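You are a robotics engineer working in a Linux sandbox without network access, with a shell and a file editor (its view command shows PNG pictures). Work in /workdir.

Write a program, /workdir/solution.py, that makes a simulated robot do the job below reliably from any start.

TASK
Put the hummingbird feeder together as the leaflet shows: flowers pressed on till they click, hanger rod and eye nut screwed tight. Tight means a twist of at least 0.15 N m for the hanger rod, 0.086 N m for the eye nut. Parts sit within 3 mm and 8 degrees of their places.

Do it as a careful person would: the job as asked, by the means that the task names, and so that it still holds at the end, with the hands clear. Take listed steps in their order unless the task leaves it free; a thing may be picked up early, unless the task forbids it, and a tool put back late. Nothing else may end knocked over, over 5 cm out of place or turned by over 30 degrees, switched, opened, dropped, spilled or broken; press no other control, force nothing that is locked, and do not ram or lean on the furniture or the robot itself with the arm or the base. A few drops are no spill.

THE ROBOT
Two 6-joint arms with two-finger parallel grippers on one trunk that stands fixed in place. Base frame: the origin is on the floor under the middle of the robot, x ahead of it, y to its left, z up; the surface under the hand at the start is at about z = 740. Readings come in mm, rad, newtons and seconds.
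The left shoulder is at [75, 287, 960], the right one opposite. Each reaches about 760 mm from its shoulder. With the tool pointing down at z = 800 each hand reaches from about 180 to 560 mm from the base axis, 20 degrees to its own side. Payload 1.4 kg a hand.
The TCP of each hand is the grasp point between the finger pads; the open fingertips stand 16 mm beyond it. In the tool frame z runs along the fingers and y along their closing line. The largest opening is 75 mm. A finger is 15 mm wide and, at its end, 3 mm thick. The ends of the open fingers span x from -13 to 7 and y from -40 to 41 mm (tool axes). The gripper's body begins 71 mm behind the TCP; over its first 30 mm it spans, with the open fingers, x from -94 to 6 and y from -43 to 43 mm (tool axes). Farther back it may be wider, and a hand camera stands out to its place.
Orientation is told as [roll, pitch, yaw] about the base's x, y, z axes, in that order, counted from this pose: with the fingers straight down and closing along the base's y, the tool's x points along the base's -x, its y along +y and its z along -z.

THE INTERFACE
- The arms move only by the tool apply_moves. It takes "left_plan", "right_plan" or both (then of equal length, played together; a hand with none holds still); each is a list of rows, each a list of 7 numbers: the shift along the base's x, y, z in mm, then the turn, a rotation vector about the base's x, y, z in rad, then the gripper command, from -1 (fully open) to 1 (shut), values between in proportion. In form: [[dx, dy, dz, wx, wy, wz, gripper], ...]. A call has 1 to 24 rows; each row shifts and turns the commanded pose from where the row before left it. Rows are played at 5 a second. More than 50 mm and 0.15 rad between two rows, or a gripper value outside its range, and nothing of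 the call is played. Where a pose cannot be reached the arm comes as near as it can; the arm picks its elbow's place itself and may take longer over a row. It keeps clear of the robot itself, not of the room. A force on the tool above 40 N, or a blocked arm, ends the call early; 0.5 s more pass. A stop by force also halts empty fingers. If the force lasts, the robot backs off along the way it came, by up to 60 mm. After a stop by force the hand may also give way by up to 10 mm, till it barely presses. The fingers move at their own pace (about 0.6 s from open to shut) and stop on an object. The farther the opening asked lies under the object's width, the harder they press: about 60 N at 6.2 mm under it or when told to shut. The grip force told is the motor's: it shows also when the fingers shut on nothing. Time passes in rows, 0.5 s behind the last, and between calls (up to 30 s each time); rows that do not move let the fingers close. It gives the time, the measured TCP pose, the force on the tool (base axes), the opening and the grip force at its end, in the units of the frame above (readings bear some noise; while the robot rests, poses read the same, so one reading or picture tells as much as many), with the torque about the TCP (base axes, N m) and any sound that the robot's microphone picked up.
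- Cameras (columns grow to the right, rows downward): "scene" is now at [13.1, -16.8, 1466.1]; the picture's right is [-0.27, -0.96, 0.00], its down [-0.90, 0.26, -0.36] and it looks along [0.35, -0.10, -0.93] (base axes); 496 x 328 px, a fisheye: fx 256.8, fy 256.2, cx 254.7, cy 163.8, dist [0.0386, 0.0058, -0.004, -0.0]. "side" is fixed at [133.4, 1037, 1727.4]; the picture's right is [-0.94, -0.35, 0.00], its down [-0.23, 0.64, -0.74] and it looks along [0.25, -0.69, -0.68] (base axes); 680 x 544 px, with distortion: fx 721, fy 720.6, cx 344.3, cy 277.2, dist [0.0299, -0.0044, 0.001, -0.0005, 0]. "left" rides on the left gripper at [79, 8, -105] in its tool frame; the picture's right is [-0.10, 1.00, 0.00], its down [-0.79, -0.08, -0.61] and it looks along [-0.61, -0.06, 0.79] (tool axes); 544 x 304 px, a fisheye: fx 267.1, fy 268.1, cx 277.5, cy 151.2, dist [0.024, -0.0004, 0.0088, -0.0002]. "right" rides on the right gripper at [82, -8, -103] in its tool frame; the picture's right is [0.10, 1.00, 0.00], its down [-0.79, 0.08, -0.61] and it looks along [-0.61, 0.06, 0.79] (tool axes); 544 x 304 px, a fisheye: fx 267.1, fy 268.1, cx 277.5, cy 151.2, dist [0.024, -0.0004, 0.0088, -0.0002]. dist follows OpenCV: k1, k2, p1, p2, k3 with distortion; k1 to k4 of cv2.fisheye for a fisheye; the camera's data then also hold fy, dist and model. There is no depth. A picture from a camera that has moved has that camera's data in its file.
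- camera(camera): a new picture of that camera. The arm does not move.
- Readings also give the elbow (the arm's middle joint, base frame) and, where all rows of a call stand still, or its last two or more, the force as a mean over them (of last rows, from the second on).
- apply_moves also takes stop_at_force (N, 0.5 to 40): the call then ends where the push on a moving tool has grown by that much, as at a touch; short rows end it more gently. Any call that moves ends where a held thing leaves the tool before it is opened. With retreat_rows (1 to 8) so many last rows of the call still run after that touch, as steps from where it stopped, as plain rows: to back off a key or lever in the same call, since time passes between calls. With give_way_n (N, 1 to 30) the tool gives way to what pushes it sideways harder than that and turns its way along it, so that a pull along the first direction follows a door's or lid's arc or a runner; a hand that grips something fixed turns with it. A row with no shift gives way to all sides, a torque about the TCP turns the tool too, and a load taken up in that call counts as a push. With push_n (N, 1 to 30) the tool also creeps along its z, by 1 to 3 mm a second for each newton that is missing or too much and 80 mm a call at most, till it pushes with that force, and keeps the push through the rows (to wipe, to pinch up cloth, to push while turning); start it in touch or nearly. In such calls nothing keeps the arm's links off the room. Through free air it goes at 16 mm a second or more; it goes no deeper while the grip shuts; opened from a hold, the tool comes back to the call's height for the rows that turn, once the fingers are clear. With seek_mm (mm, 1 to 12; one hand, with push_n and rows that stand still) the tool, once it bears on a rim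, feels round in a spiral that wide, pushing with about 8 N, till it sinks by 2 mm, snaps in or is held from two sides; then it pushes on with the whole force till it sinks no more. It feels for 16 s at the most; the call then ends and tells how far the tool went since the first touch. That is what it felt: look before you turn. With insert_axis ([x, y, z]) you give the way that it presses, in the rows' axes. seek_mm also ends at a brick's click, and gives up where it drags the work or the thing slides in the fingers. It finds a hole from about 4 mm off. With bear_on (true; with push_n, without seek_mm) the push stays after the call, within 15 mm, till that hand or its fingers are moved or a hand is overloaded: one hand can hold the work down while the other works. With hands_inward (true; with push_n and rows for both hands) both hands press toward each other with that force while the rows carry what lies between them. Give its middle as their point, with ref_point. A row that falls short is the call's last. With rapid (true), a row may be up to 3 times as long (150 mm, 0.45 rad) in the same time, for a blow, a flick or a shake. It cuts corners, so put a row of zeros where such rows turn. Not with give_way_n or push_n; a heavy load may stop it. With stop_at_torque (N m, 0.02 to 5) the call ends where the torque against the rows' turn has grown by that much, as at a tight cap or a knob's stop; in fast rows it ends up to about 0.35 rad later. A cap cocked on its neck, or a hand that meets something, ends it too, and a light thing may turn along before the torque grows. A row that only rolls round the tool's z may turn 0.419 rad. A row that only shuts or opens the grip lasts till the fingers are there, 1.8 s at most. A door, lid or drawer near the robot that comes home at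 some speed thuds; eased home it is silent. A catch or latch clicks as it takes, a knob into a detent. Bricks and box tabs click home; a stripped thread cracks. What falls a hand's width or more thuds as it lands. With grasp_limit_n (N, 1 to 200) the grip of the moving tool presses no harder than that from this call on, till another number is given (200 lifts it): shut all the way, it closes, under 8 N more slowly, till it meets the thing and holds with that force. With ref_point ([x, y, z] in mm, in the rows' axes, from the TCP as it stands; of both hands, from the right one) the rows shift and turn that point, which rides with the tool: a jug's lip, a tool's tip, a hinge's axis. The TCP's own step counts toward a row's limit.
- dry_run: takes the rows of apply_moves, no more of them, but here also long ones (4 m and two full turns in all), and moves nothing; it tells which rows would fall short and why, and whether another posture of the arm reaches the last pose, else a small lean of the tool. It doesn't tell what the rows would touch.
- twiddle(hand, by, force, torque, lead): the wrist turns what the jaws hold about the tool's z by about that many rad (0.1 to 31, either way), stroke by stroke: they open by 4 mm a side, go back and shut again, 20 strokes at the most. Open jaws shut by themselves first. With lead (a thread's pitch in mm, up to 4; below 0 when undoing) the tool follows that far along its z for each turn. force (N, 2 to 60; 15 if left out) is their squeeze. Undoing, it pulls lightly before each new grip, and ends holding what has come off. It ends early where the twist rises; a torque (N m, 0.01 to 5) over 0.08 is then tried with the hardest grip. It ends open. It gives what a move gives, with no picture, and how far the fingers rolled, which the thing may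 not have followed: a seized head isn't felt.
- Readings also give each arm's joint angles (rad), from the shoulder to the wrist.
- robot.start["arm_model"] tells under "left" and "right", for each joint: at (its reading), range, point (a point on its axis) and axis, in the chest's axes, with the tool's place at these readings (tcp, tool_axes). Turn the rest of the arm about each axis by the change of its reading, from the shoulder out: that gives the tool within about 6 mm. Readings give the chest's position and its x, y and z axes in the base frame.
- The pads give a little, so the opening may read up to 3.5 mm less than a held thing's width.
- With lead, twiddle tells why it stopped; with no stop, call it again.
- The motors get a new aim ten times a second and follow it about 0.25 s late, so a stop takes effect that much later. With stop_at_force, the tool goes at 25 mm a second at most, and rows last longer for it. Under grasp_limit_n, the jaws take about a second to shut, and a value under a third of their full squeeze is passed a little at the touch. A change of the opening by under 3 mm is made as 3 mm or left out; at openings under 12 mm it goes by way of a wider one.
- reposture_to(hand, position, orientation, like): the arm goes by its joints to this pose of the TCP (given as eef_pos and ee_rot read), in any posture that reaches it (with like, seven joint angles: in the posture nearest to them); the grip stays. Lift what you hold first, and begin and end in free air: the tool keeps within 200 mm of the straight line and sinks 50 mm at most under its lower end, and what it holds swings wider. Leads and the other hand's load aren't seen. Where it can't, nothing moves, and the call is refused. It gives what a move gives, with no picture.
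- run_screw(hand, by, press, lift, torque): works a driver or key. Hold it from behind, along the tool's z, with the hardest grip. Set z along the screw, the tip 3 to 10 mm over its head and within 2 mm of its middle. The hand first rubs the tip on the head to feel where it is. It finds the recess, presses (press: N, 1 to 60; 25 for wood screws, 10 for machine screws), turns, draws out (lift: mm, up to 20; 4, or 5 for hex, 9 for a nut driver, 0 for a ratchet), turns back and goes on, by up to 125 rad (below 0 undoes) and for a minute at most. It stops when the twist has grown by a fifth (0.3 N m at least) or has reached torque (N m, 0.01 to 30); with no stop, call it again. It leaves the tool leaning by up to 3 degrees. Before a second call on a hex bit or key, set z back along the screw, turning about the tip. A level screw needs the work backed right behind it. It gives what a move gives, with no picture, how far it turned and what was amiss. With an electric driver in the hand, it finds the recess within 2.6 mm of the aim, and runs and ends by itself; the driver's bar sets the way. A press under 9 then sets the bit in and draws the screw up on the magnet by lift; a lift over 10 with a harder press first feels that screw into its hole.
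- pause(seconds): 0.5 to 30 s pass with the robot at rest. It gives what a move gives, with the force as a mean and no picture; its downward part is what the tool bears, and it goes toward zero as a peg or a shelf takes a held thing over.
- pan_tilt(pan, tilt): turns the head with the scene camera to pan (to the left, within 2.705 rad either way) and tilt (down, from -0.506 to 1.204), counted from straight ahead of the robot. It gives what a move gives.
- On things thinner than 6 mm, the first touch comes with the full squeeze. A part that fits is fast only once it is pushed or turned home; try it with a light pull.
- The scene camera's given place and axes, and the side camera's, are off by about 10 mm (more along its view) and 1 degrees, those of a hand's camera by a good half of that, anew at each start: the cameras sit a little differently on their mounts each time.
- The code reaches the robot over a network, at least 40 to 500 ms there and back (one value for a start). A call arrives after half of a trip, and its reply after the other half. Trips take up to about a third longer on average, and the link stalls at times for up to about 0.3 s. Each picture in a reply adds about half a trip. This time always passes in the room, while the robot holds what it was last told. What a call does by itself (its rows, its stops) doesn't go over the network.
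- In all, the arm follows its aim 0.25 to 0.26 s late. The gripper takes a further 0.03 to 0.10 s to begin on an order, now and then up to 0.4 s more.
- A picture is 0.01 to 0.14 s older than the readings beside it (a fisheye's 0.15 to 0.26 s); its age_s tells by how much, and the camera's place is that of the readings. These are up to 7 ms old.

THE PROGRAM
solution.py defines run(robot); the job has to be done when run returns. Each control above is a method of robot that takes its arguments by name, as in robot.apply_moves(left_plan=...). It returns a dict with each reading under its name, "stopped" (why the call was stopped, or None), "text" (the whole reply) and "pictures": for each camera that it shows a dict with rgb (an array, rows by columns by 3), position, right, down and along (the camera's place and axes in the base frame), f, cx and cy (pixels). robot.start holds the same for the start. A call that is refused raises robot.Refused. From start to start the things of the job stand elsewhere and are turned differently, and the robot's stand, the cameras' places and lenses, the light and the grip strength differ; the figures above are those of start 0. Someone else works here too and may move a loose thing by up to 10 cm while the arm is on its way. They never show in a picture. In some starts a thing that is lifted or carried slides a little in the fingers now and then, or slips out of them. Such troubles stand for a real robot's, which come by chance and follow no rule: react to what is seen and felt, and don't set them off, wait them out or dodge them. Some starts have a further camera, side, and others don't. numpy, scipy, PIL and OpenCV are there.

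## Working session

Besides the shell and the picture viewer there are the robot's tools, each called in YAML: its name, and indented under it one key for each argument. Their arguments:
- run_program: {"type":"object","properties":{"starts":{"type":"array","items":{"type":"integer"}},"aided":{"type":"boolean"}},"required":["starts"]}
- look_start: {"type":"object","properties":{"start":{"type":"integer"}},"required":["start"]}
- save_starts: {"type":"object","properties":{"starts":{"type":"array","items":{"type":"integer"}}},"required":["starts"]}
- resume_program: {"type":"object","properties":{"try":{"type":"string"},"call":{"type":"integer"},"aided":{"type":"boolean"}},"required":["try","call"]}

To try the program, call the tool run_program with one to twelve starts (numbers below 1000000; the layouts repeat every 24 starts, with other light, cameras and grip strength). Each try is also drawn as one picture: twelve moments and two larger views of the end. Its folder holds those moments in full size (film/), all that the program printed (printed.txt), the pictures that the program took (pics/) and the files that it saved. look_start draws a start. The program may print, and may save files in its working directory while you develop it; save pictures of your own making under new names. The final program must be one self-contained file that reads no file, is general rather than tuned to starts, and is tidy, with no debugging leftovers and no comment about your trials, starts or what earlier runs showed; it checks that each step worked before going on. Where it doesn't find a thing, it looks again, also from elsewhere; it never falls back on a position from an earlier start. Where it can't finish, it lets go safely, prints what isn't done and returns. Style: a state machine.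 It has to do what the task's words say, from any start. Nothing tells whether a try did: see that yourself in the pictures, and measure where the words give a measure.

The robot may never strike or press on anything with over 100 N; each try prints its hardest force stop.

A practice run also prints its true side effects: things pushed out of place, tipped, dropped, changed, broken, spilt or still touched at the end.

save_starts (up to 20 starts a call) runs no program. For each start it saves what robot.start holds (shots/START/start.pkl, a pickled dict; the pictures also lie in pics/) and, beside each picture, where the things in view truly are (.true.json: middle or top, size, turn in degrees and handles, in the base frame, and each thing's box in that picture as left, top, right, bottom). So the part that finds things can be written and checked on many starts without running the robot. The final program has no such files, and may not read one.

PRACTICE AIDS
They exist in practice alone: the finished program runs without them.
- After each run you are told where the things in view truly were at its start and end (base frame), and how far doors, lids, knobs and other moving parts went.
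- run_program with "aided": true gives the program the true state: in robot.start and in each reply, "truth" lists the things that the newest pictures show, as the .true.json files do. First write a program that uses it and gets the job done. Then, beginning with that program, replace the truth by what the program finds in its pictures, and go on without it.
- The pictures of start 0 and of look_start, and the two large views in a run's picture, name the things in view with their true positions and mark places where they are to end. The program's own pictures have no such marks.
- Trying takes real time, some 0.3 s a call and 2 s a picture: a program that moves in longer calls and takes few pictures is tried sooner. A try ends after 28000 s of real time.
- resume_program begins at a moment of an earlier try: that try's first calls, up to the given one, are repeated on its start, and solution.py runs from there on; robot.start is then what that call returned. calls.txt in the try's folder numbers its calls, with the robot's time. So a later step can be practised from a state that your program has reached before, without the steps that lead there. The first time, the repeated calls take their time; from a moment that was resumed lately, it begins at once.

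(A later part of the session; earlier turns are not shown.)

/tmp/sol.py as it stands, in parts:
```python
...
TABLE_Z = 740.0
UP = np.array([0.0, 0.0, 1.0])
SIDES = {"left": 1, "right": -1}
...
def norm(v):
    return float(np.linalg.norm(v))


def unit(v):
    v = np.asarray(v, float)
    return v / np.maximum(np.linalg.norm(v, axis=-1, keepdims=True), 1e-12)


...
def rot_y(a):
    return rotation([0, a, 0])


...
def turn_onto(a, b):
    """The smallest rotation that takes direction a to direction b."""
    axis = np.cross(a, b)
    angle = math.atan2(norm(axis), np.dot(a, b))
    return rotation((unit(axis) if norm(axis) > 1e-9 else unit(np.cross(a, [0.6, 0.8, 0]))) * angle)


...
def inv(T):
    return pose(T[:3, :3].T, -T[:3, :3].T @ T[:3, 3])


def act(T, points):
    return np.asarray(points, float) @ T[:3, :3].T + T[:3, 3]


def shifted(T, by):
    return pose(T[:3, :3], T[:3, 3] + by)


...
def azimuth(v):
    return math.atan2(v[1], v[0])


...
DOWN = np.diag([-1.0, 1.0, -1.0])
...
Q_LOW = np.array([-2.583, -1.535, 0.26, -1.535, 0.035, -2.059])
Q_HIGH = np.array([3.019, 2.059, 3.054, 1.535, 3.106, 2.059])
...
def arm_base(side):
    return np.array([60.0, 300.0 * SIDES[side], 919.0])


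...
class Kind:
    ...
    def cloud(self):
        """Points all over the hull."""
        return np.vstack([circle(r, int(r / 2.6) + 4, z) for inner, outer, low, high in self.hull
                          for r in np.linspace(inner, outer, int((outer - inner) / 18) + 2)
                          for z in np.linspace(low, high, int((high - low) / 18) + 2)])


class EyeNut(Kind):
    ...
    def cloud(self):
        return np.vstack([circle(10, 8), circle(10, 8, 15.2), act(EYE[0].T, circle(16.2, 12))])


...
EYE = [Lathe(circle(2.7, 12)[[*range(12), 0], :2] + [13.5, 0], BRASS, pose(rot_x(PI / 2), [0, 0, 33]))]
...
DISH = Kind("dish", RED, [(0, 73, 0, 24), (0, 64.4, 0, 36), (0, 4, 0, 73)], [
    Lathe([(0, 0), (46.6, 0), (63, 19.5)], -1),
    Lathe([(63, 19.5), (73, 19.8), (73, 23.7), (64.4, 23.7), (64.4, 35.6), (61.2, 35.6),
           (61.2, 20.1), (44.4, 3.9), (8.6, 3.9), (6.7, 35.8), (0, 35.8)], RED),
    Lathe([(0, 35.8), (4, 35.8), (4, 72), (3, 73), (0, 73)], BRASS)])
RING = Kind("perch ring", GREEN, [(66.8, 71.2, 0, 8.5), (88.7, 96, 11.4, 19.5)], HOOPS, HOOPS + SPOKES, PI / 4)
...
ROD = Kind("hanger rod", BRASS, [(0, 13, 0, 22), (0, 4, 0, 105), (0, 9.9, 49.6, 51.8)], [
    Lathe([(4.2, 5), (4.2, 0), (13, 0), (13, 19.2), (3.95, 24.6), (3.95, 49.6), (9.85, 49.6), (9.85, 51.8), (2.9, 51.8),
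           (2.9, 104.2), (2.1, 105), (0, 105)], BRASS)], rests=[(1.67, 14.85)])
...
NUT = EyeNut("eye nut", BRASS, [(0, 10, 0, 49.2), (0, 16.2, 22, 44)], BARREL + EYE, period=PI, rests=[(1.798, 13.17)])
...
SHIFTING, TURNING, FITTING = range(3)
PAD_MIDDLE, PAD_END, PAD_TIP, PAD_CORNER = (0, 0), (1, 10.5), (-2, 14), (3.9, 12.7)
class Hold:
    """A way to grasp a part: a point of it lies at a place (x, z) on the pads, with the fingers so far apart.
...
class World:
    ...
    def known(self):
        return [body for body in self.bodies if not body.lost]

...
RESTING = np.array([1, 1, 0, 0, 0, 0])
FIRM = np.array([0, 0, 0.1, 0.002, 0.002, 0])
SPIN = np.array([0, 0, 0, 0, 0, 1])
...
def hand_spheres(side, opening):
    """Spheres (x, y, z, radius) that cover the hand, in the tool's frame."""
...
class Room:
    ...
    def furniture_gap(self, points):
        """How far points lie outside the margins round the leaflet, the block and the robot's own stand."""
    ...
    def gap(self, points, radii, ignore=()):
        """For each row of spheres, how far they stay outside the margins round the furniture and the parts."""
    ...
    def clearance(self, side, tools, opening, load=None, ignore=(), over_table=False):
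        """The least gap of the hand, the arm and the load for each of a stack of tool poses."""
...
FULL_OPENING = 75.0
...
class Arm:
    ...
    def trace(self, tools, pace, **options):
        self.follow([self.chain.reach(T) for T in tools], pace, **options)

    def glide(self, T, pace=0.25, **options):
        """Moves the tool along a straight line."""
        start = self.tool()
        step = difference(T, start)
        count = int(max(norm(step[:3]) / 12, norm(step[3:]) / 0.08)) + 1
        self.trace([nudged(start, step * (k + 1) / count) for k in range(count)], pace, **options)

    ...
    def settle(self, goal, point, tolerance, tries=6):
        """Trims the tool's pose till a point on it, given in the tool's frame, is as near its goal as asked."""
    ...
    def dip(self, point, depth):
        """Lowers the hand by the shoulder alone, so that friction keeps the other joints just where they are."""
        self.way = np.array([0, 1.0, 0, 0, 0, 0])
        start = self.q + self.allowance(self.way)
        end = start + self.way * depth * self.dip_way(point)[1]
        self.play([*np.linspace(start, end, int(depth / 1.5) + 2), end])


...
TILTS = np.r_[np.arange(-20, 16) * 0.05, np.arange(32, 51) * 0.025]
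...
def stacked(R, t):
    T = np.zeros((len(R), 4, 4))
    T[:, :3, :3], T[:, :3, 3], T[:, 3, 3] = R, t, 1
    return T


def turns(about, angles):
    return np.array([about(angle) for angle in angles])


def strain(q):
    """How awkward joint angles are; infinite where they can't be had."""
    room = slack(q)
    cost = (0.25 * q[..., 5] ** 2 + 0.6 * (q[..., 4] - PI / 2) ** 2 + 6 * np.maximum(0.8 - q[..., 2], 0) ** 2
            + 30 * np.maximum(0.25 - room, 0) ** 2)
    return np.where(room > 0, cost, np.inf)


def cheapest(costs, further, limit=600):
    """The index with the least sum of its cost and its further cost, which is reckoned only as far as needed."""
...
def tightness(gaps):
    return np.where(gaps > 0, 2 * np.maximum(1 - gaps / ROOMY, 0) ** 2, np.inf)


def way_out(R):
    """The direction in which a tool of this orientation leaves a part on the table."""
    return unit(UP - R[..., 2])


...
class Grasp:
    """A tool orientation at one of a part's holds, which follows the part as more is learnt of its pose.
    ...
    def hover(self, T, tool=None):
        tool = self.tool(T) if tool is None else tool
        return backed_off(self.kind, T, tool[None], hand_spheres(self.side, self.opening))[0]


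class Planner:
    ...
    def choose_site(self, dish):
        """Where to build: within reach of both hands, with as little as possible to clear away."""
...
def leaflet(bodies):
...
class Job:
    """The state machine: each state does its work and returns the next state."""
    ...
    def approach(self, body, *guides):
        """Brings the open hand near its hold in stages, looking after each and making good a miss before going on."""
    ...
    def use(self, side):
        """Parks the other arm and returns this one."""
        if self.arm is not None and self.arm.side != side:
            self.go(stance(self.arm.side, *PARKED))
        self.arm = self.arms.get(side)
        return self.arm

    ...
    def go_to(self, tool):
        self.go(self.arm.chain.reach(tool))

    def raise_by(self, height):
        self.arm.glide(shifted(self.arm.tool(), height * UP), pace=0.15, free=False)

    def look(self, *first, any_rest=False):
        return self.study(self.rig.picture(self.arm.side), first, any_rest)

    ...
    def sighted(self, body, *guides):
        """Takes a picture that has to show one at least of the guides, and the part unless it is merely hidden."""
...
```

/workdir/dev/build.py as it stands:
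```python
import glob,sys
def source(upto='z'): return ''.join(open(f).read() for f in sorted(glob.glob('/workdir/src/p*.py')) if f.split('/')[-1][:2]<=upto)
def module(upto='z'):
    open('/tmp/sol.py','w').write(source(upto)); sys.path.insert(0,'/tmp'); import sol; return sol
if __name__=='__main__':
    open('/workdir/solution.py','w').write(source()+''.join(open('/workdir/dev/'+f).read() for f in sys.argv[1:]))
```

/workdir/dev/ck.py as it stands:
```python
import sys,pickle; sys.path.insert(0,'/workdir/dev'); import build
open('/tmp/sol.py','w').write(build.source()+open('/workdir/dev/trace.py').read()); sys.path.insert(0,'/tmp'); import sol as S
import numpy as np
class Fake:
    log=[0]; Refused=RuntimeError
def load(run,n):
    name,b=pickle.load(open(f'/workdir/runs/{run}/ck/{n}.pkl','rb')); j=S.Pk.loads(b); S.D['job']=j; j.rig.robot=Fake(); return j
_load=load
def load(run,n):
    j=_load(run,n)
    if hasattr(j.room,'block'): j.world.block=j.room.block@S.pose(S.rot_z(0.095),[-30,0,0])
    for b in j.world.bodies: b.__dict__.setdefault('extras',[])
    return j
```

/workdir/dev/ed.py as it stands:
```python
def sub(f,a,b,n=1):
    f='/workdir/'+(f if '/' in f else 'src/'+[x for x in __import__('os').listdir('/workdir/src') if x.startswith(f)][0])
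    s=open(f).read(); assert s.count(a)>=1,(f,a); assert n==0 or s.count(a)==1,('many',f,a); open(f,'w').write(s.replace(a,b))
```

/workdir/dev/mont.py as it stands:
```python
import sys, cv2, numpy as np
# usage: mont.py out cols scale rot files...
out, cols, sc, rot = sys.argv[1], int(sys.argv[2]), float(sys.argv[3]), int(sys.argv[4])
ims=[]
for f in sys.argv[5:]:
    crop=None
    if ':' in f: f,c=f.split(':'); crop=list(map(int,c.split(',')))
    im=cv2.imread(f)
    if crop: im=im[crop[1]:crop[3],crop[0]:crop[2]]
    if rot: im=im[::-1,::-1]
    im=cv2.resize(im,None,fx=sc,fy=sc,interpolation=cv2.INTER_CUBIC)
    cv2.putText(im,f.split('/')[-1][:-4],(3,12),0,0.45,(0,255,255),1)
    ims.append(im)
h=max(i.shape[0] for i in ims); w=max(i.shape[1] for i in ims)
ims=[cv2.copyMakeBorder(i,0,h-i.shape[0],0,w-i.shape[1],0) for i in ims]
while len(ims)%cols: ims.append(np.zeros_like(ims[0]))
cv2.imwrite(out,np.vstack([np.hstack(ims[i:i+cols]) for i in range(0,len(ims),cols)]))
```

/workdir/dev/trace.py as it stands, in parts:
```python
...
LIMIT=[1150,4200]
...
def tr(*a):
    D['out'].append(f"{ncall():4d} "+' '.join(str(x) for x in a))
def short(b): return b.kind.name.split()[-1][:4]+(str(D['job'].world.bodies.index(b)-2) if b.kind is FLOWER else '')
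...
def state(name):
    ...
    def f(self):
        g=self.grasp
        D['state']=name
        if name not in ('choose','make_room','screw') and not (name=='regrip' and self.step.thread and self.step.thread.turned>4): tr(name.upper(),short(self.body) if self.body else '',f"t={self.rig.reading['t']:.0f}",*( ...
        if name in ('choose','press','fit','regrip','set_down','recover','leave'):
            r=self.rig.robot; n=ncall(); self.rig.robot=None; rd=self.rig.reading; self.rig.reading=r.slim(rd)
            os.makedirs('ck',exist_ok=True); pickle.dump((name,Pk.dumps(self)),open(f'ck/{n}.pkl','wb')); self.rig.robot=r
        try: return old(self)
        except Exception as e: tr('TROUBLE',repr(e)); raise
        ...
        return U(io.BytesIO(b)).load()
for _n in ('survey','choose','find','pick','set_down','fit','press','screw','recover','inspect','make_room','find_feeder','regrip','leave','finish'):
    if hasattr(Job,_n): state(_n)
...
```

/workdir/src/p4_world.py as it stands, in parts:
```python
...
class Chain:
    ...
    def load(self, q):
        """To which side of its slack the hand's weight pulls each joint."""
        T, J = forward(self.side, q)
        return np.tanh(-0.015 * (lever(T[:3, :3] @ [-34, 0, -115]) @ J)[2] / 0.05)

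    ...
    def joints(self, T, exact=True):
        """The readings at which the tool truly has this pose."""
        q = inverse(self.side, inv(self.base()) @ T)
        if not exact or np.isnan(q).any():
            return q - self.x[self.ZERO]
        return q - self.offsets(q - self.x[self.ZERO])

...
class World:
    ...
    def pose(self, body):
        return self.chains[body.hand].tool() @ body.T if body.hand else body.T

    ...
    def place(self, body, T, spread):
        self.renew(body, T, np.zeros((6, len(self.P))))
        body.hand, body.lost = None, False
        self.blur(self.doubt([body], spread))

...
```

```bash
cd /workdir && cat dev/ed.py && cp -r src bak/src_023b && cat > /tmp/e1.py <<'EOF'
import sys; sys.path.insert(0,'/workdir/dev')
from ed import sub
# holds
sub('p3','PAD_MIDDLE, PAD_END, PAD_TIP, PAD_CORNER = (0, 0), (1, 10.5), (-2, 14), (3.9, 12.7)','PAD_MIDDLE, PAD_END, PAD_CORNER, FINGERTIP = (0, 0), (1, 10.5), (3.9, 12.7), (6, 16)')
sub('p3','''Hold(TURNING, 4 * UP, PAD_END, 15.7), Hold(SHIFTING, 17.5 * UP, PAD_TIP, 26, slant=0.3)],''','''Hold(TURNING, 4 * UP, PAD_END, 15.7)],''')
sub('p3','''Hold(TURNING, 19 * UP, PAD_END, 45.6),
           Hold(SHIFTING, 20 * UP, PAD_TIP, 45.6, slant=0.3)],''','''Hold(TURNING, 19 * UP, PAD_END, 45.6)],''')
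sub('p3','''          *(Hold(SHIFTING, [0, -2, 33] - 9 * way, PAD_CORNER, 50, way, 0.1)
            for way in (rot_y(angle)[:, 2] for angle in (-0.45, 0, 0.45)))]}''','''          Hold(SHIFTING, (0, -2, 24), PAD_CORNER, 50, UP, 0.1)]}''')
# planner
sub('p8','''def hand_gaps(kind, T, tools, spheres):''','''def table_gaps(spheres, heights, least):
    """How far the hand stays over the table, given its spheres' heights; the fingertips need only the least gap."""
    heights, fingertip = heights - spheres[:, 3], spheres[:, 2] > 0
    return np.where(heights[..., fingertip].min(-1) > least, heights[..., ~fingertip].min(-1), -1)


def nearer_side(body):
    return min(SIDES, key=lambda side: norm(body.T[:3, 3] - arm_base(side)))


def hand_gaps(kind, T, tools, spheres):''')
sub('p8','''        fingertip = spheres[:, 2] > 0

        def over_table(heights):
            heights = heights - spheres[:, 3]
            return np.where(heights[:, fingertip].min(1) > (0 if hold.low else 2), heights[:, ~fingertip].min(1), -1)
''','''        least = 0 if hold.low else 2
''')
sub('p8','gaps = [over_table(R[batch, 2] @ spheres[:, :3].T + tools[batch, 2, 3:] - TABLE_Z)]','gaps = [table_gaps(spheres, R[batch, 2] @ spheres[:, :3].T + tools[batch, 2, 3:] - TABLE_Z, least)]')
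sub('p8','''                gaps.append(over_table(up @ spheres[:, :3].T - (up * origin).sum(1)[:, None] + kind.rests[rest][1]))''','''                heights = up @ spheres[:, :3].T - (up * origin).sum(1)[:, None] + kind.rests[rest][1]
                gaps.append(table_gaps(spheres, heights, least))''')
sub('p8','''    def viewpoint(self, side, body):''','''    def tow(self, body):
        """Where the shut fingertips best come down on a far part and the shift by which they draw it in, or None."""
        kind, T, side = body.kind, body.T, nearer_side(body)
        middle = act(T, kind.middle)
        out = (middle - arm_base(side)) * [1, 1, 0]
        if norm(out) < FAR or (abs(T[2, 2]) < 0.5) != (kind is NUT) or kind in (DISH, RING, ROD):
            return None
        top = act(T, EYE[0].T[:3, 3]) if kind is NUT else middle + (kind.height / 2 + 5) * UP + 3 * unit(out)
        hold = Hold(SHIFTING, act(inv(T), top + 2 * UP), FINGERTIP, 0)
        R = (turns(rot_z, azimuth(out) + np.linspace(-0.3, 0.3, 5))[:, None, None] @ turns(rot_y, -TILTS[30:])[:, None]
             @ turns(rot_z, np.linspace(-1.2, 1.2, 9)) @ DOWN).reshape(-1, 3, 3)
        draws = np.vstack([turns(rot_z, np.linspace(-0.9, 0.9, 7)) @ unit(out) * -length for length in (25, 50, 80)])
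        R, draws = np.repeat(R, len(draws), 0), np.tile(draws, (len(R), 1))
        starts = act(T, hold.point) - R @ hold.in_tool
        poses = [stacked(R, starts + by) for by in (45 * way_out(R), 0, draws / 2, draws)]
        costs = np.max([strain(self.joints(side, tools)) for tools in poses], 0) + 3 * R[:, 2, 2] + draws @ unit(out) / 20
        spheres = hand_spheres(side, 0)

        def further(batch):
            gaps = [self.room.clearance(side, tools[batch], 0, ignore=[body]) for tools in poses]
            gaps.append(table_gaps(spheres, R[batch, 2] @ spheres[:, :3].T + starts[batch, 2:] - 4 - TABLE_Z, -5))
            gaps.append(self.room.gap(middle + np.linspace(draws[batch] / 4, draws[batch], 4, axis=1), kind.span, [body]))
            return tightness(np.min(gaps, 0))

        best, _ = cheapest(costs, further, 4000)
        return None if best is None else (Grasp(side, kind, hold, R[best], T, 0), draws[best])

    def viewpoint(self, side, body):''')
sub('p8','UPENDING_TILT = 0.9','UPENDING_TILT = 0.9\nFAR = 620')
sub('p8','''        """The tool's pose, but for its heading, when the held part rests on the table with its middle over the origin."""
        R = turn_onto(DOWN @ up, UP) @ DOWN
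        middle = R @ act(body.T, body.kind.middle)
        return pose(R, [-middle[0], -middle[1], TABLE_Z + body.kind.rests[rest][1] - (R @ body.T[:3, 3])[2]])
''','''        """The tool's pose, but for its heading, when the held part rests on the table with its middle over the origin.

        Where the hand would meet the table first, the part comes down leaning.
        """
        spheres = hand_spheres(body.hand, FULL_OPENING / 2)
        for steeper in np.arange(0, 1, 0.03):
            R = turn_onto(DOWN @ up + steeper * UP, UP) @ DOWN
            middle = R @ act(body.T, body.kind.middle)
            tool = pose(R, [-middle[0], -middle[1], TABLE_Z + body.kind.rests[rest][1] - (R @ body.T[:3, 3])[2]])
            if table_gaps(spheres, act(tool, spheres[:, :3])[:, 2] - TABLE_Z, -99) > 0:
                break
        return tool
''')
# job
sub('p9','self.body = self.grasp = self.rest = self.up = None','self.body = self.grasp = self.rest = self.up = self.draw = None')
sub('p9','arm = self.use(min(SIDES, key=lambda side: norm(body.T[:3, 3] - arm_base(side))))','arm = self.use(nearer_side(body))')
sub('p9','''    def pick(self):''','''    def tow(self):
        """Draws a part that is too far off for a grasp toward the arm, with the shut fingertips bearing on it."""
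        body, grasp, arm = self.body, self.grasp, self.use(self.grasp.side)
        arm.span = grasp.opening
        self.go_to(grasp.hover(body.T))
        self.sighted(body)
        self.approach(body)
        arm.glide(grasp.tool(body.T), pace=0.12, free=False)
        self.look(body)
        arm.settle(grasp.tool(body.T), grasp.hold.in_tool, np.diag([1.5, 1.5, 2, 0.03, 0.03, 0.05]), tries=3)
        arm.dip(grasp.hold.in_tool, 14)
        start = arm.tool()
        arm.glide(shifted(start, self.draw), pace=0.1, force=-2 * UP)
        self.world.place(body, shifted(body.T, (arm.tool() - start)[:3, 3] * [1, 1, 0]), 9 * RESTING + FIRM + 0.1 * SPIN)
        body.sure = False
        self.raise_by(40)
        return self.inspect

    def pick(self):''')
sub('p9','''        if not body.sure:
            return self.inspect''' if 0 else '''        if self.grasp and (self.body.sure or self.grasp.R[2, 2] < -0.85):
            return self.pick
''','''        tow = self.planner.tow(self.body) if least > RISKY and self.body.sure else None
        if tow:
            self.grasp, self.draw = tow
            return self.tow
        if self.grasp and (self.body.sure or self.grasp.R[2, 2] < -0.85):
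            return self.pick
''')
sub('p9','DETOUR = 1.5','DETOUR, RISKY = 1.5, 1.0')
sub('p7','''        for aim in aims:
            for part in''','''        for aim in np.clip(aims, Q_LOW + 0.005, Q_HIGH - 0.005):
            for part in''')
EOF
python /tmp/e1.py; sed -n 80,210p src/p4_world.py | grep -n -A12 "def place"; python - <<'EOF'
import pickle
s=pickle.load(open('/workdir/shots/0/start.pkl','rb'))
m=s['arm_model']['left']; print([j['range'] for j in m['joints']] if 'joints' in m else m.keys())
EOF
```

```text
def sub(f,a,b,n=1):
    f='/workdir/'+(f if '/' in f else 'src/'+[x for x in __import__('os').listdir('/workdir/src') if x.startswith(f)][0])
    s=open(f).read(); assert s.count(a)>=1,(f,a); assert n==0 or s.count(a)==1,('many',f,a); open(f,'w').write(s.replace(a,b))
118:    def place(self, body, T, spread):
119-        self.renew(body, T, np.zeros((6, len(self.P))))
120-        body.hand, body.lost = None, False
121-        self.blur(self.doubt([body], spread))
122-
123-    def attach(self, body, side):
124-        if body.socketed and self.block is not None:
125-            self.block[:2, 3] = body.T[:2, 3]
126-        self.renew(body, *self.relative(self.tool_frame(side), self.body_frame(body)))
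127-        body.hand, body.lost, body.socketed = side, False, False
128-
129-    def detach(self, body):
130-        self.renew(body, *self.body_frame(body))
dict_keys(['at', 'range', 'point', 'axis', 'slides', 'tcp', 'tool_axes'])
```

```bash
cd /workdir && sed -i "s/'regrip','leave','finish'):/'regrip','leave','finish','tow'):/" dev/trace.py && python - <<'EOF'
import sys; sys.path.insert(0,'/workdir/dev')
from ed import sub
sub('dev/trace.py',"if name=='pick' else ()))","if name in('pick','tow') else ()),self.draw if name=='tow' else '')")
EOF
cat > dev/x_tow.py <<'EOF'

LIMIT[0]=160
COUNT={}
def choose(self):
    if self.planner.site is None: self.planner.choose_site(self.dish)
    far=lambda b: norm((act(b.T,b.kind.middle)-arm_base(nearer_side(b)))[:2])
    for b in sorted(self.world.known(),key=far,reverse=True):
        if far(b)>FAR+15 and b.kind not in (DISH,RING,ROD) and COUNT.get(b,0)<3:
            COUNT[b]=COUNT.get(b,0)+1; self.body=b; tr('far',short(b),far(b))
            if not b.sure: return self.inspect
            t=self.planner.tow(b)
            if t: self.grasp,self.draw=t; return self.tow
            tr('no tow')
    return self.finish
Job.choose=choose
EOF
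cat > /tmp/t3.py <<'EOF'
import sys,time; sys.path.insert(0,'/workdir/dev')
from ck import *
np.set_printoptions(precision=2,suppress=True,linewidth=200)
for run,n in (('023_start93',292),('021_start11',598),('021_start9',654),('023_start88',747),('020_start18',549)):
    j=load(run,n)
    far=lambda b: S.norm((S.act(b.T,b.kind.middle)-S.arm_base(S.nearer_side(b)))[:2])
    b=max(j.world.known(),key=far); t=time.time(); r=j.planner.tow(b)
    g,d=r
    print(run,b.kind.name,far(b),'%.1fs'%(time.time()-t),d,g.R[2],j.world.chains[g.side].joints(g.tool(b.T)),j.world.chains[g.side].joints(g.hover(b.T)))
    for rest in (None,0,1) if b.rest==0 else (0,1):
        if rest==1 and b.rest==0: continue
        g=j.planner.grasp(b,S.SIDES,rest); print('   ',rest,g and (g.hold.point,g.risk))
EOF
python /tmp/t3.py
```

```text
Traceback (most recent call last):
  File "/tmp/t3.py", line 5, in <module>
    j=load(run,n)
  File "/workdir/dev/ck.py", line 10, in load
    j=_load(run,n)
  File "/workdir/dev/ck.py", line 7, in load
    name,b=pickle.load(open(f'/workdir/runs/{run}/ck/{n}.pkl','rb')); j=S.Pk.loads(b); S.D['job']=j; j.rig.robot=Fake(); return j
                                                                        ~~~~~~~~~~^^^
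  File "/tmp/sol.py", line 2536, in loads
    return U(io.BytesIO(b)).load()
           ~~~~~~~~~~~~~~~~~~~~~^^
  File "/tmp/sol.py", line 2535, in persistent_load
    def persistent_load(s,k): return t[k]
                                     ~^^^
KeyError: 'hold flower 3'
```

```bash
cd /workdir && sed -i 's/def persistent_load(s,k): return t\[k\]/def persistent_load(s,k): return t.get(k)/' dev/trace.py && python /tmp/t3.py
```

```text
023_start93 flower 715.9965324533518 0.1s [-78.32 -16.31  -0.  ] [-0.72  0.49 -0.5 ] [ 0.22  1.41  0.7  -0.    1.72  0.65] [ 0.22  1.21  0.97 -0.07  1.73  0.66]
    None None
    0 NoneTraceback (most recent call last):
  File "/tmp/t3.py", line 8, in <module>
    g,d=r
    ^^^
TypeError: cannot unpack non-iterable NoneType object
```

```bash
cd /workdir && cat > /tmp/t4.py <<'EOF'
import sys,time; sys.path.insert(0,'/workdir/dev')
from ck import *
np.set_printoptions(precision=2,suppress=True,linewidth=200)
for run,n in (('021_start11',598),('021_start9',654),('023_start88',747),('020_start18',549)):
    j=load(run,n)
    far=lambda b: S.norm((S.act(b.T,b.kind.middle)-S.arm_base(S.nearer_side(b)))[:2])
    b=max(j.world.known(),key=far); t=time.time()
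    G=[]
    old=S.tightness
    S.tightness=lambda g:(G.append(g),old(g))[1]
    r=j.planner.tow(b); S.tightness=old
    print(run,b.kind.name,far(b),b.T[:3,3],b.T[:3,2],len(G),np.max(np.concatenate(G)) if G else None, j.room.furniture_gap(b.T[:3,3]),'%.1fs'%(time.time()-t))
    if r: g,d=r; print('   ',d,g.R[2],j.world.chains[g.side].joints(g.tool(b.T)))
    for rest in (None,0) if b.rest==0 else (0,1):
        g=j.planner.grasp(b,S.SIDES,rest); print('   ',rest,g and (g.hold.point,g.risk))
EOF
python /tmp/t4.py
```

```text
021_start11 eye nut 698.7927752113593 [764.85 229.59 753.34] [-0.31  0.92 -0.23] 100 -22.372451404405364 44.30637380346718 2.1s
    0 None
    1 None
021_start9 eye nut 685.9965110101897 [735.72 293.29 752.96] [ 0.41  0.89 -0.22] 100 -21.063527969716812 14.977458597967455 2.1s
    0 None
    1 (array([ 0., -2., 24.]), np.float64(2.2164253604581283))
023_start88 eye nut 688.1931204261439 [725.63 481.77 752.99] [-0.34  0.92 -0.2 ] 1 18.221720903862888 110.17474030613693 0.1s
    [-76.39 -23.75  -0.  ] [-0.72  0.22 -0.66] [-0.3   1.33  0.75  0.17  1.57 -0.27]
    0 None
    1 (array([ 0., -2., 24.]), np.float64(1.4646749617241586))
020_start18 ant moat 713.6098106403733 [ 772.21 -255.82  739.9 ] [ 0. -0.  1.] 1 34.1522496063792 87.8166386491028 0.1s
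    [-79.85  -4.95  -0.  ] [-0.79  0.24 -0.56] [0.04 1.35 0.71 0.05 1.54 0.24]
    None None
    0 (array([ 0.,  0., 19.]), np.float64(0.5851526388774051))
```

```bash
cd /workdir && ls shots/11/ shots/11/pics; python dev/mont.py /tmp/m.png 2 1 0 shots/11/pics/*scene.png shots/9/pics/*scene.png shots/16/pics/*scene.png shots/21/pics/*scene.png; cat >> /tmp/t4.py <<'EOF'
    print(j.room.leaflet[:2,3],S.azimuth(j.room.leaflet[:,0]), S.act(S.inv(j.room.leaflet),S.act(b.T,[[0,0,0],[0,0,33]])))
EOF
python /tmp/t4.py | grep -A1 "\[\["
```

```text
shots/11/:
pics
start.pkl

shots/11/pics:
000_left.json
000_left.png
000_left.true.json
000_right.json
000_right.png
000_right.true.json
000_scene.json
000_scene.png
000_scene.true.json
000_side.json
000_side.png
000_side.true.json
[772. -56.] -0.029999999999998916 [[-15.72 285.25  13.34]
 [-26.94 315.3    5.61]]
--
[712.  28.] 1.1102230246251565e-15 [[ 23.72 265.29  12.96]
 [ 37.28 294.52   5.81]]
--
[740.  -4.] 1.1102230246251565e-15 [[-14.37 485.77  12.99]
 [-25.73 516.01   6.25]]
--
[648.  52.] 1.1102230246251565e-15 [[ 124.21 -307.82   -0.1 ]
 [ 124.3  -307.82   32.9 ]]
```

View /tmp/m.png

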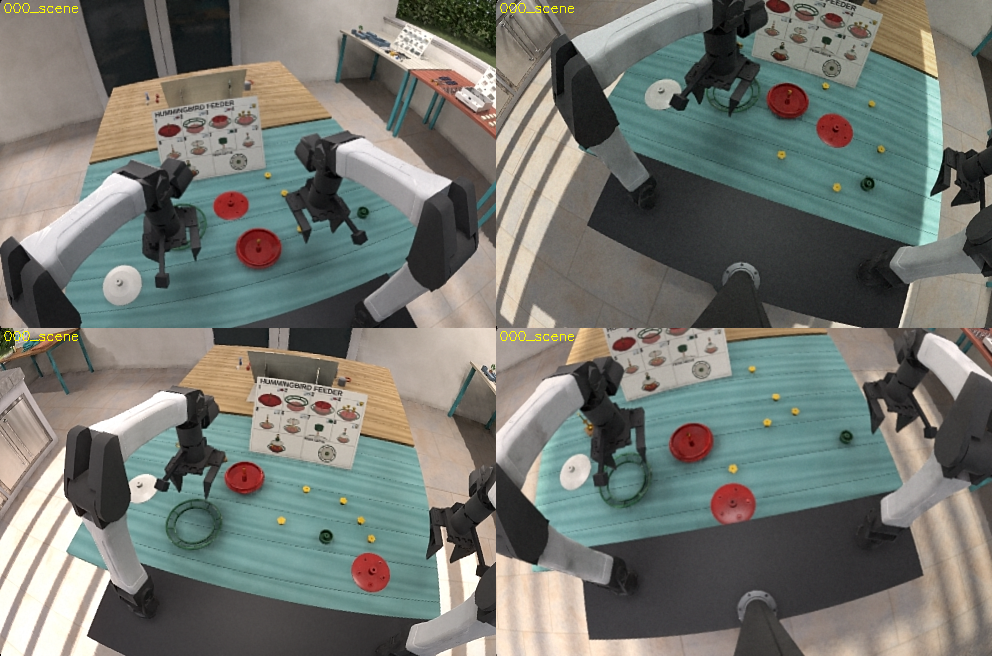

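```bash
cd /workdir && cat > /tmp/t5.py <<'EOF'
import sys,time; sys.path.insert(0,'/workdir/dev')
from ck import *
np.set_printoptions(precision=1,suppress=True,linewidth=200)
for run,n in (('021_start11',598),('021_start9',654)):
    j=load(run,n); b=j.world.bodies[11]
    print(run,b.T[:3,3],S.act(b.T,[0,0,33]),'block',j.world.block[:2,3],S.azimuth(j.world.block[:,0]),S.act(j.world.block,[[-27,-27,0],[87,-27,0],[87,27,0],[-27,27,0]])[:,:2].ravel())
EOF
python /tmp/t5.py; python - <<'EOF'
import json,glob
for s in (11,9):
    for f in glob.glob(f'/workdir/shots/{s}/pics/*scene.true.json')+glob.glob(f'/workdir/shots/{s}/pics/*side.true.json'):
        d=json.load(open(f)); d=d if isinstance(d,list) else d.get('things',d)
        for t in d:
            if any(k in t['name'] for k in ('nut','block','rod','stand')): print(s,{k:v for k,v in t.items() if k!='box'})
EOF
python dev/mont.py /tmp/m.png 1 1.5 0 shots/11/pics/*side.png
```

```text
021_start11 [764.8 229.6 753.3] [754.5 260.  745.6] block [689.7 302. ] -1.531922544379761 [661.6 327.9 666.1 214.  720.  216.1 715.6 330. ]
021_start9 [735.7 293.3 753. ] [749.3 322.5 745.8] block [694.9 389.8] -1.3539603204379032 [662.7 410.3 687.3 299.  740.  310.6 715.5 421.9]
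11 {'name': 'hanger rod', 'centre': [691.0, 295.0, 797.0], 'size': [26.0, 26.0, 105.0], 'yaw': -88.0, 'tilt': 0, 'foot_top_z': [745.0, 850.0]}
11 {'name': 'eye nut', 'centre': [759.0, 246.0, 748.0], 'size': [35.0, 20.0, 50.0], 'yaw': -162.0, 'tilt': 103, 'foot_top_z': [732.0, 763.0]}
11 {'name': 'hanger rod', 'centre': [691.0, 295.0, 797.0], 'size': [26.0, 26.0, 105.0], 'yaw': -88.0, 'tilt': 0, 'foot_top_z': [745.0, 850.0]}
11 {'name': 'eye nut', 'centre': [759.0, 246.0, 748.0], 'size': [35.0, 20.0, 50.0], 'yaw': -162.0, 'tilt': 103, 'foot_top_z': [732.0, 763.0]}
9 {'name': 'hanger rod', 'centre': [698.0, 384.0, 797.0], 'size': [26.0, 26.0, 105.0], 'yaw': -79.0, 'tilt': 0, 'foot_top_z': [745.0, 850.0]}
9 {'name': 'eye nut', 'centre': [750.0, 310.0, 748.0], 'size': [35.0, 20.0, 50.0], 'yaw': 155.0, 'tilt': 102, 'foot_top_z': [731.0, 764.0]}
9 {'name': 'hanger rod', 'centre': [698.0, 384.0, 797.0], 'size': [26.0, 26.0, 105.0], 'yaw': -79.0, 'tilt': 0, 'foot_top_z': [745.0, 850.0]}
9 {'name': 'eye nut', 'centre': [750.0, 310.0, 748.0], 'size': [35.0, 20.0, 50.0], 'yaw': 155.0, 'tilt': 102, 'foot_top_z': [731.0, 764.0]}
```

View /tmp/m.png

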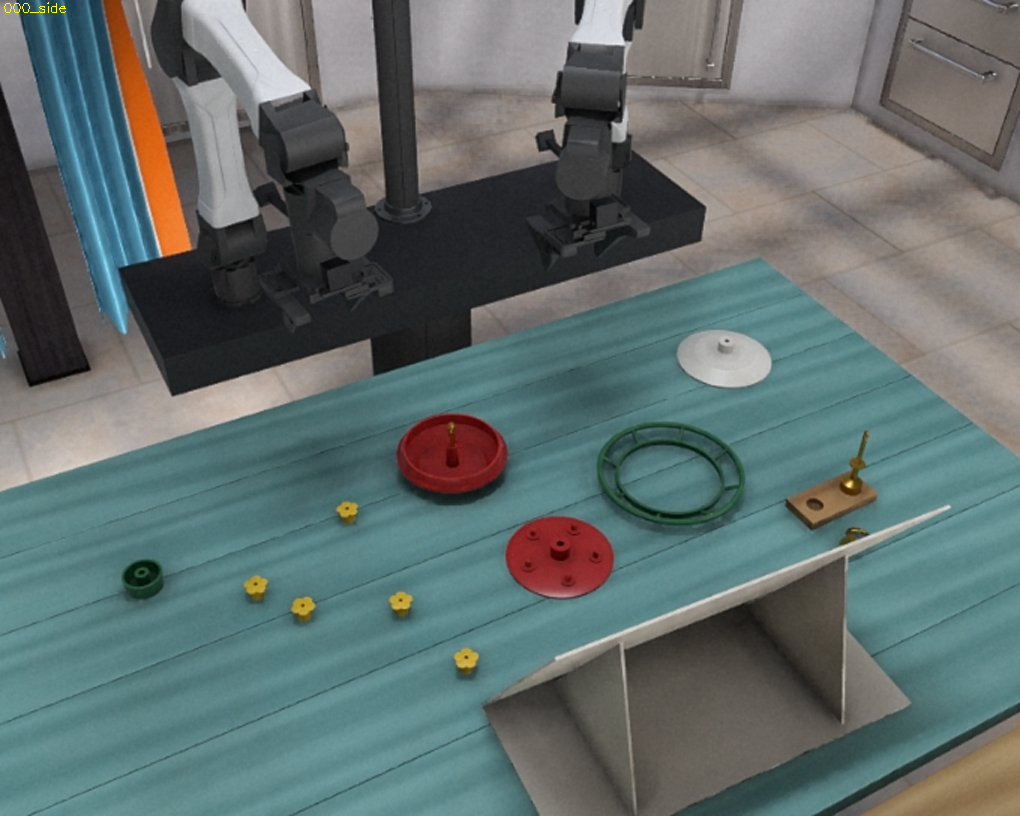

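```bash
cd /workdir && cat > /tmp/e2.py <<'EOF'
import sys,re; sys.path.insert(0,'/workdir/dev')
from ed import sub
s=open('/workdir/src/p8_plan.py').read()
a=s.index('    def tow(self, body):'); b=s.index('    def viewpoint(')
s=s[:a]+'''    def tow(self, body):
        """How the shut fingertips best come down on a far part, and the shifts by which they draw it in; or None.

        They bear on its top or reach into the nut's eye, and go sideways first where something lies in the way.
        """
        kind, T, side = body.kind, body.T, nearer_side(body)
        middle = act(T, EYE[0].T[:3, 3] if kind is NUT else kind.middle)
        out = (middle - arm_base(side)) * [1, 1, 0]
        if norm(out) < FAR or (abs(T[2, 2]) < 0.5) != (kind is NUT) or kind in (DISH, RING, ROD):
            return None
        out = unit(out)
        tip = middle + (2 * UP if kind is NUT else (kind.height / 2 + 7) * UP + 3 * out)
        hold, spheres = Hold(SHIFTING, act(inv(T), tip), FINGERTIP, 0), hand_spheres(side, 0)
        R = (turns(rot_z, azimuth(out) + np.linspace(-0.3, 0.3, 5))[:, None, None] @ turns(rot_y, -TILTS[30:])[:, None]
             @ turns(rot_z, np.linspace(-1.2, 1.2, 9)) @ DOWN).reshape(-1, 3, 3)
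        starts = tip - R @ hold.in_tool
        low = table_gaps(spheres, R[:, 2] @ spheres[:, :3].T + starts[:, 2:] - 4 - TABLE_Z, -5)
        for inward, aside in itertools.product((80, 40), (0, 40, -40, 80, -80, 120, -120)):
            corner = aside * np.cross(UP, out)
            draws = [corner, corner - inward * out]
            path = np.vstack([np.linspace(0, corner, 4), np.linspace(*draws, 4)[1:]])
            gaps = self.room.gap(middle + path[:, None], kind.radius, [body])
            poses = [stacked(R, starts + by) for by in (45 * way_out(R), *path)]
            costs = np.max([strain(self.joints(side, tools)) for tools in poses], 0) + 3 * R[:, 2, 2] + tightness(low)
            best, _ = cheapest(costs, lambda batch: tightness(np.min(
                [self.room.clearance(side, tools[batch], 0, ignore=[body]) for tools in poses], 0)))
            if best is not None and gaps.min() > min(4, gaps[0] - 4):
                return Grasp(side, kind, hold, R[best], T, 0), draws
        return None

'''+s[b:]
open('/workdir/src/p8_plan.py','w').write(s)
sub('p9','''        arm.glide(shifted(start, self.draw), pace=0.1, force=-2 * UP)
''','''        for draw in self.draws:
            arm.glide(shifted(start, draw), pace=0.1, force=-2 * UP)
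''')
sub('p9','self.grasp, self.draw = tow','self.grasp, self.draws = tow')
sub('p9','self.up = self.draw = None','self.up = self.draws = None')
sub('dev/x_tow.py','self.draw=t','self.draws=t')
sub('dev/trace.py','self.draw if','self.draws if')
EOF
python /tmp/e2.py; sed -i '$d' /tmp/t4.py; python /tmp/t4.py
```

```text
021_start11 eye nut 698.7927752113593 [764.85 229.59 753.34] [-0.31  0.92 -0.23] 32 22.291190203979227 44.30637380346718 0.9s
    [array([ -4.6 , -79.87,   0.  ]), array([-84.47, -75.26,   0.  ])] [-0.68  0.47 -0.56] [ 0.03  1.41  0.71  0.13  1.27 -0.76]
    0 None
    1 None
021_start9 eye nut 685.9965110101897 [735.72 293.29 752.96] [ 0.41  0.89 -0.22] 38 22.494803272918148 14.977458597967455 1.2s
    [array([  1.31, -39.98,  -0.  ]), array([-78.65, -42.59,   0.  ])] [-0.77  0.   -0.64] [-0.04  1.38  0.67  0.21  1.55  0.09]
    0 None
    1 (array([ 0., -2., 24.]), np.float64(2.2164253604581283))
023_start88 eye nut 688.1931204261439 [725.63 481.77 752.99] [-0.34  0.92 -0.2 ] 2 78.0190196108857 110.17474030613693 0.0s
    [array([-0.,  0.,  0.]), array([-76.1 , -24.66,   0.  ])] [-0.75  0.   -0.66] [-0.33  1.34  0.73  0.18  1.56  0.02]
    0 None
    1 (array([ 0., -2., 24.]), np.float64(1.4646749617241586))
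020_start18 ant moat 713.6098106403733 [ 772.21 -255.82  739.9 ] [ 0. -0.  1.] 2 58.42827948677416 87.8166386491028 0.0s
    [array([-0.,  0.,  0.]), array([-79.85,  -4.95,   0.  ])] [-0.79  0.24 -0.56] [0.04 1.35 0.71 0.05 1.54 0.24]
    None None
    0 (array([ 0.,  0., 19.]), np.float64(0.5851526388774051))
```

```bash
cd /workdir && python - <<'EOF'
import sys; sys.path.insert(0,'/workdir/dev')
from ed import sub
sub('p8','gaps = self.room.gap(middle + path[:, None], kind.radius, [body])','gaps = self.room.gap(act(T, kind.cloud()) + path[:, None], 0, [body])')
sub('p8','(0, 40, -40, 80, -80, 120, -120)','sorted(range(-160, 161, 40), key=abs)')
sub('p8','np.linspace(0, corner, 4), np.linspace(*draws, 4)[1:]','np.linspace(0, corner, abs(aside) // 20 + 1), np.linspace(*draws, 5)[1:]')
EOF
python /tmp/t4.py; python dev/build.py trace.py x_tow.py
```

```text
021_start11 eye nut 698.7927752113593 [764.85 229.59 753.34] [-0.31  0.92 -0.23] 28 22.291190203979227 44.30637380346718 1.0s
    [array([ -4.6 , -79.87,   0.  ]), array([-84.47, -75.26,   0.  ])] [-0.28  0.72 -0.64] [ 0.06  1.4   0.74  0.21  1.31 -1.36]
    0 None
    1 None
021_start9 eye nut 685.9965110101897 [735.72 293.29 752.96] [ 0.41  0.89 -0.22] 25 22.494803272918148 14.977458597967455 0.8s
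    [array([  1.31, -39.98,  -0.  ]), array([-78.65, -42.59,   0.  ])] [-0.77  0.   -0.64] [-0.04  1.38  0.67  0.21  1.55  0.09]
    0 None
    1 (array([ 0., -2., 24.]), np.float64(2.2164253604581283))
023_start88 eye nut 688.1931204261439 [725.63 481.77 752.99] [-0.34  0.92 -0.2 ] 2 78.44947986248204 110.17474030613693 0.0s
    [array([-0.,  0.,  0.]), array([-76.1 , -24.66,   0.  ])] [-0.75  0.   -0.66] [-0.33  1.34  0.73  0.18  1.56  0.02]
    0 None
    1 (array([ 0., -2., 24.]), np.float64(1.4646749617241586))
020_start18 ant moat 713.6098106403733 [ 772.21 -255.82  739.9 ] [ 0. -0.  1.] 2 58.42827948677416 87.8166386491028 0.0s
    [array([-0.,  0.,  0.]), array([-79.85,  -4.95,   0.  ])] [-0.79  0.24 -0.56] [0.04 1.35 0.71 0.05 1.54 0.24]
    None None
    0 (array([ 0.,  0., 19.]), np.float64(0.5851526388774051))
```

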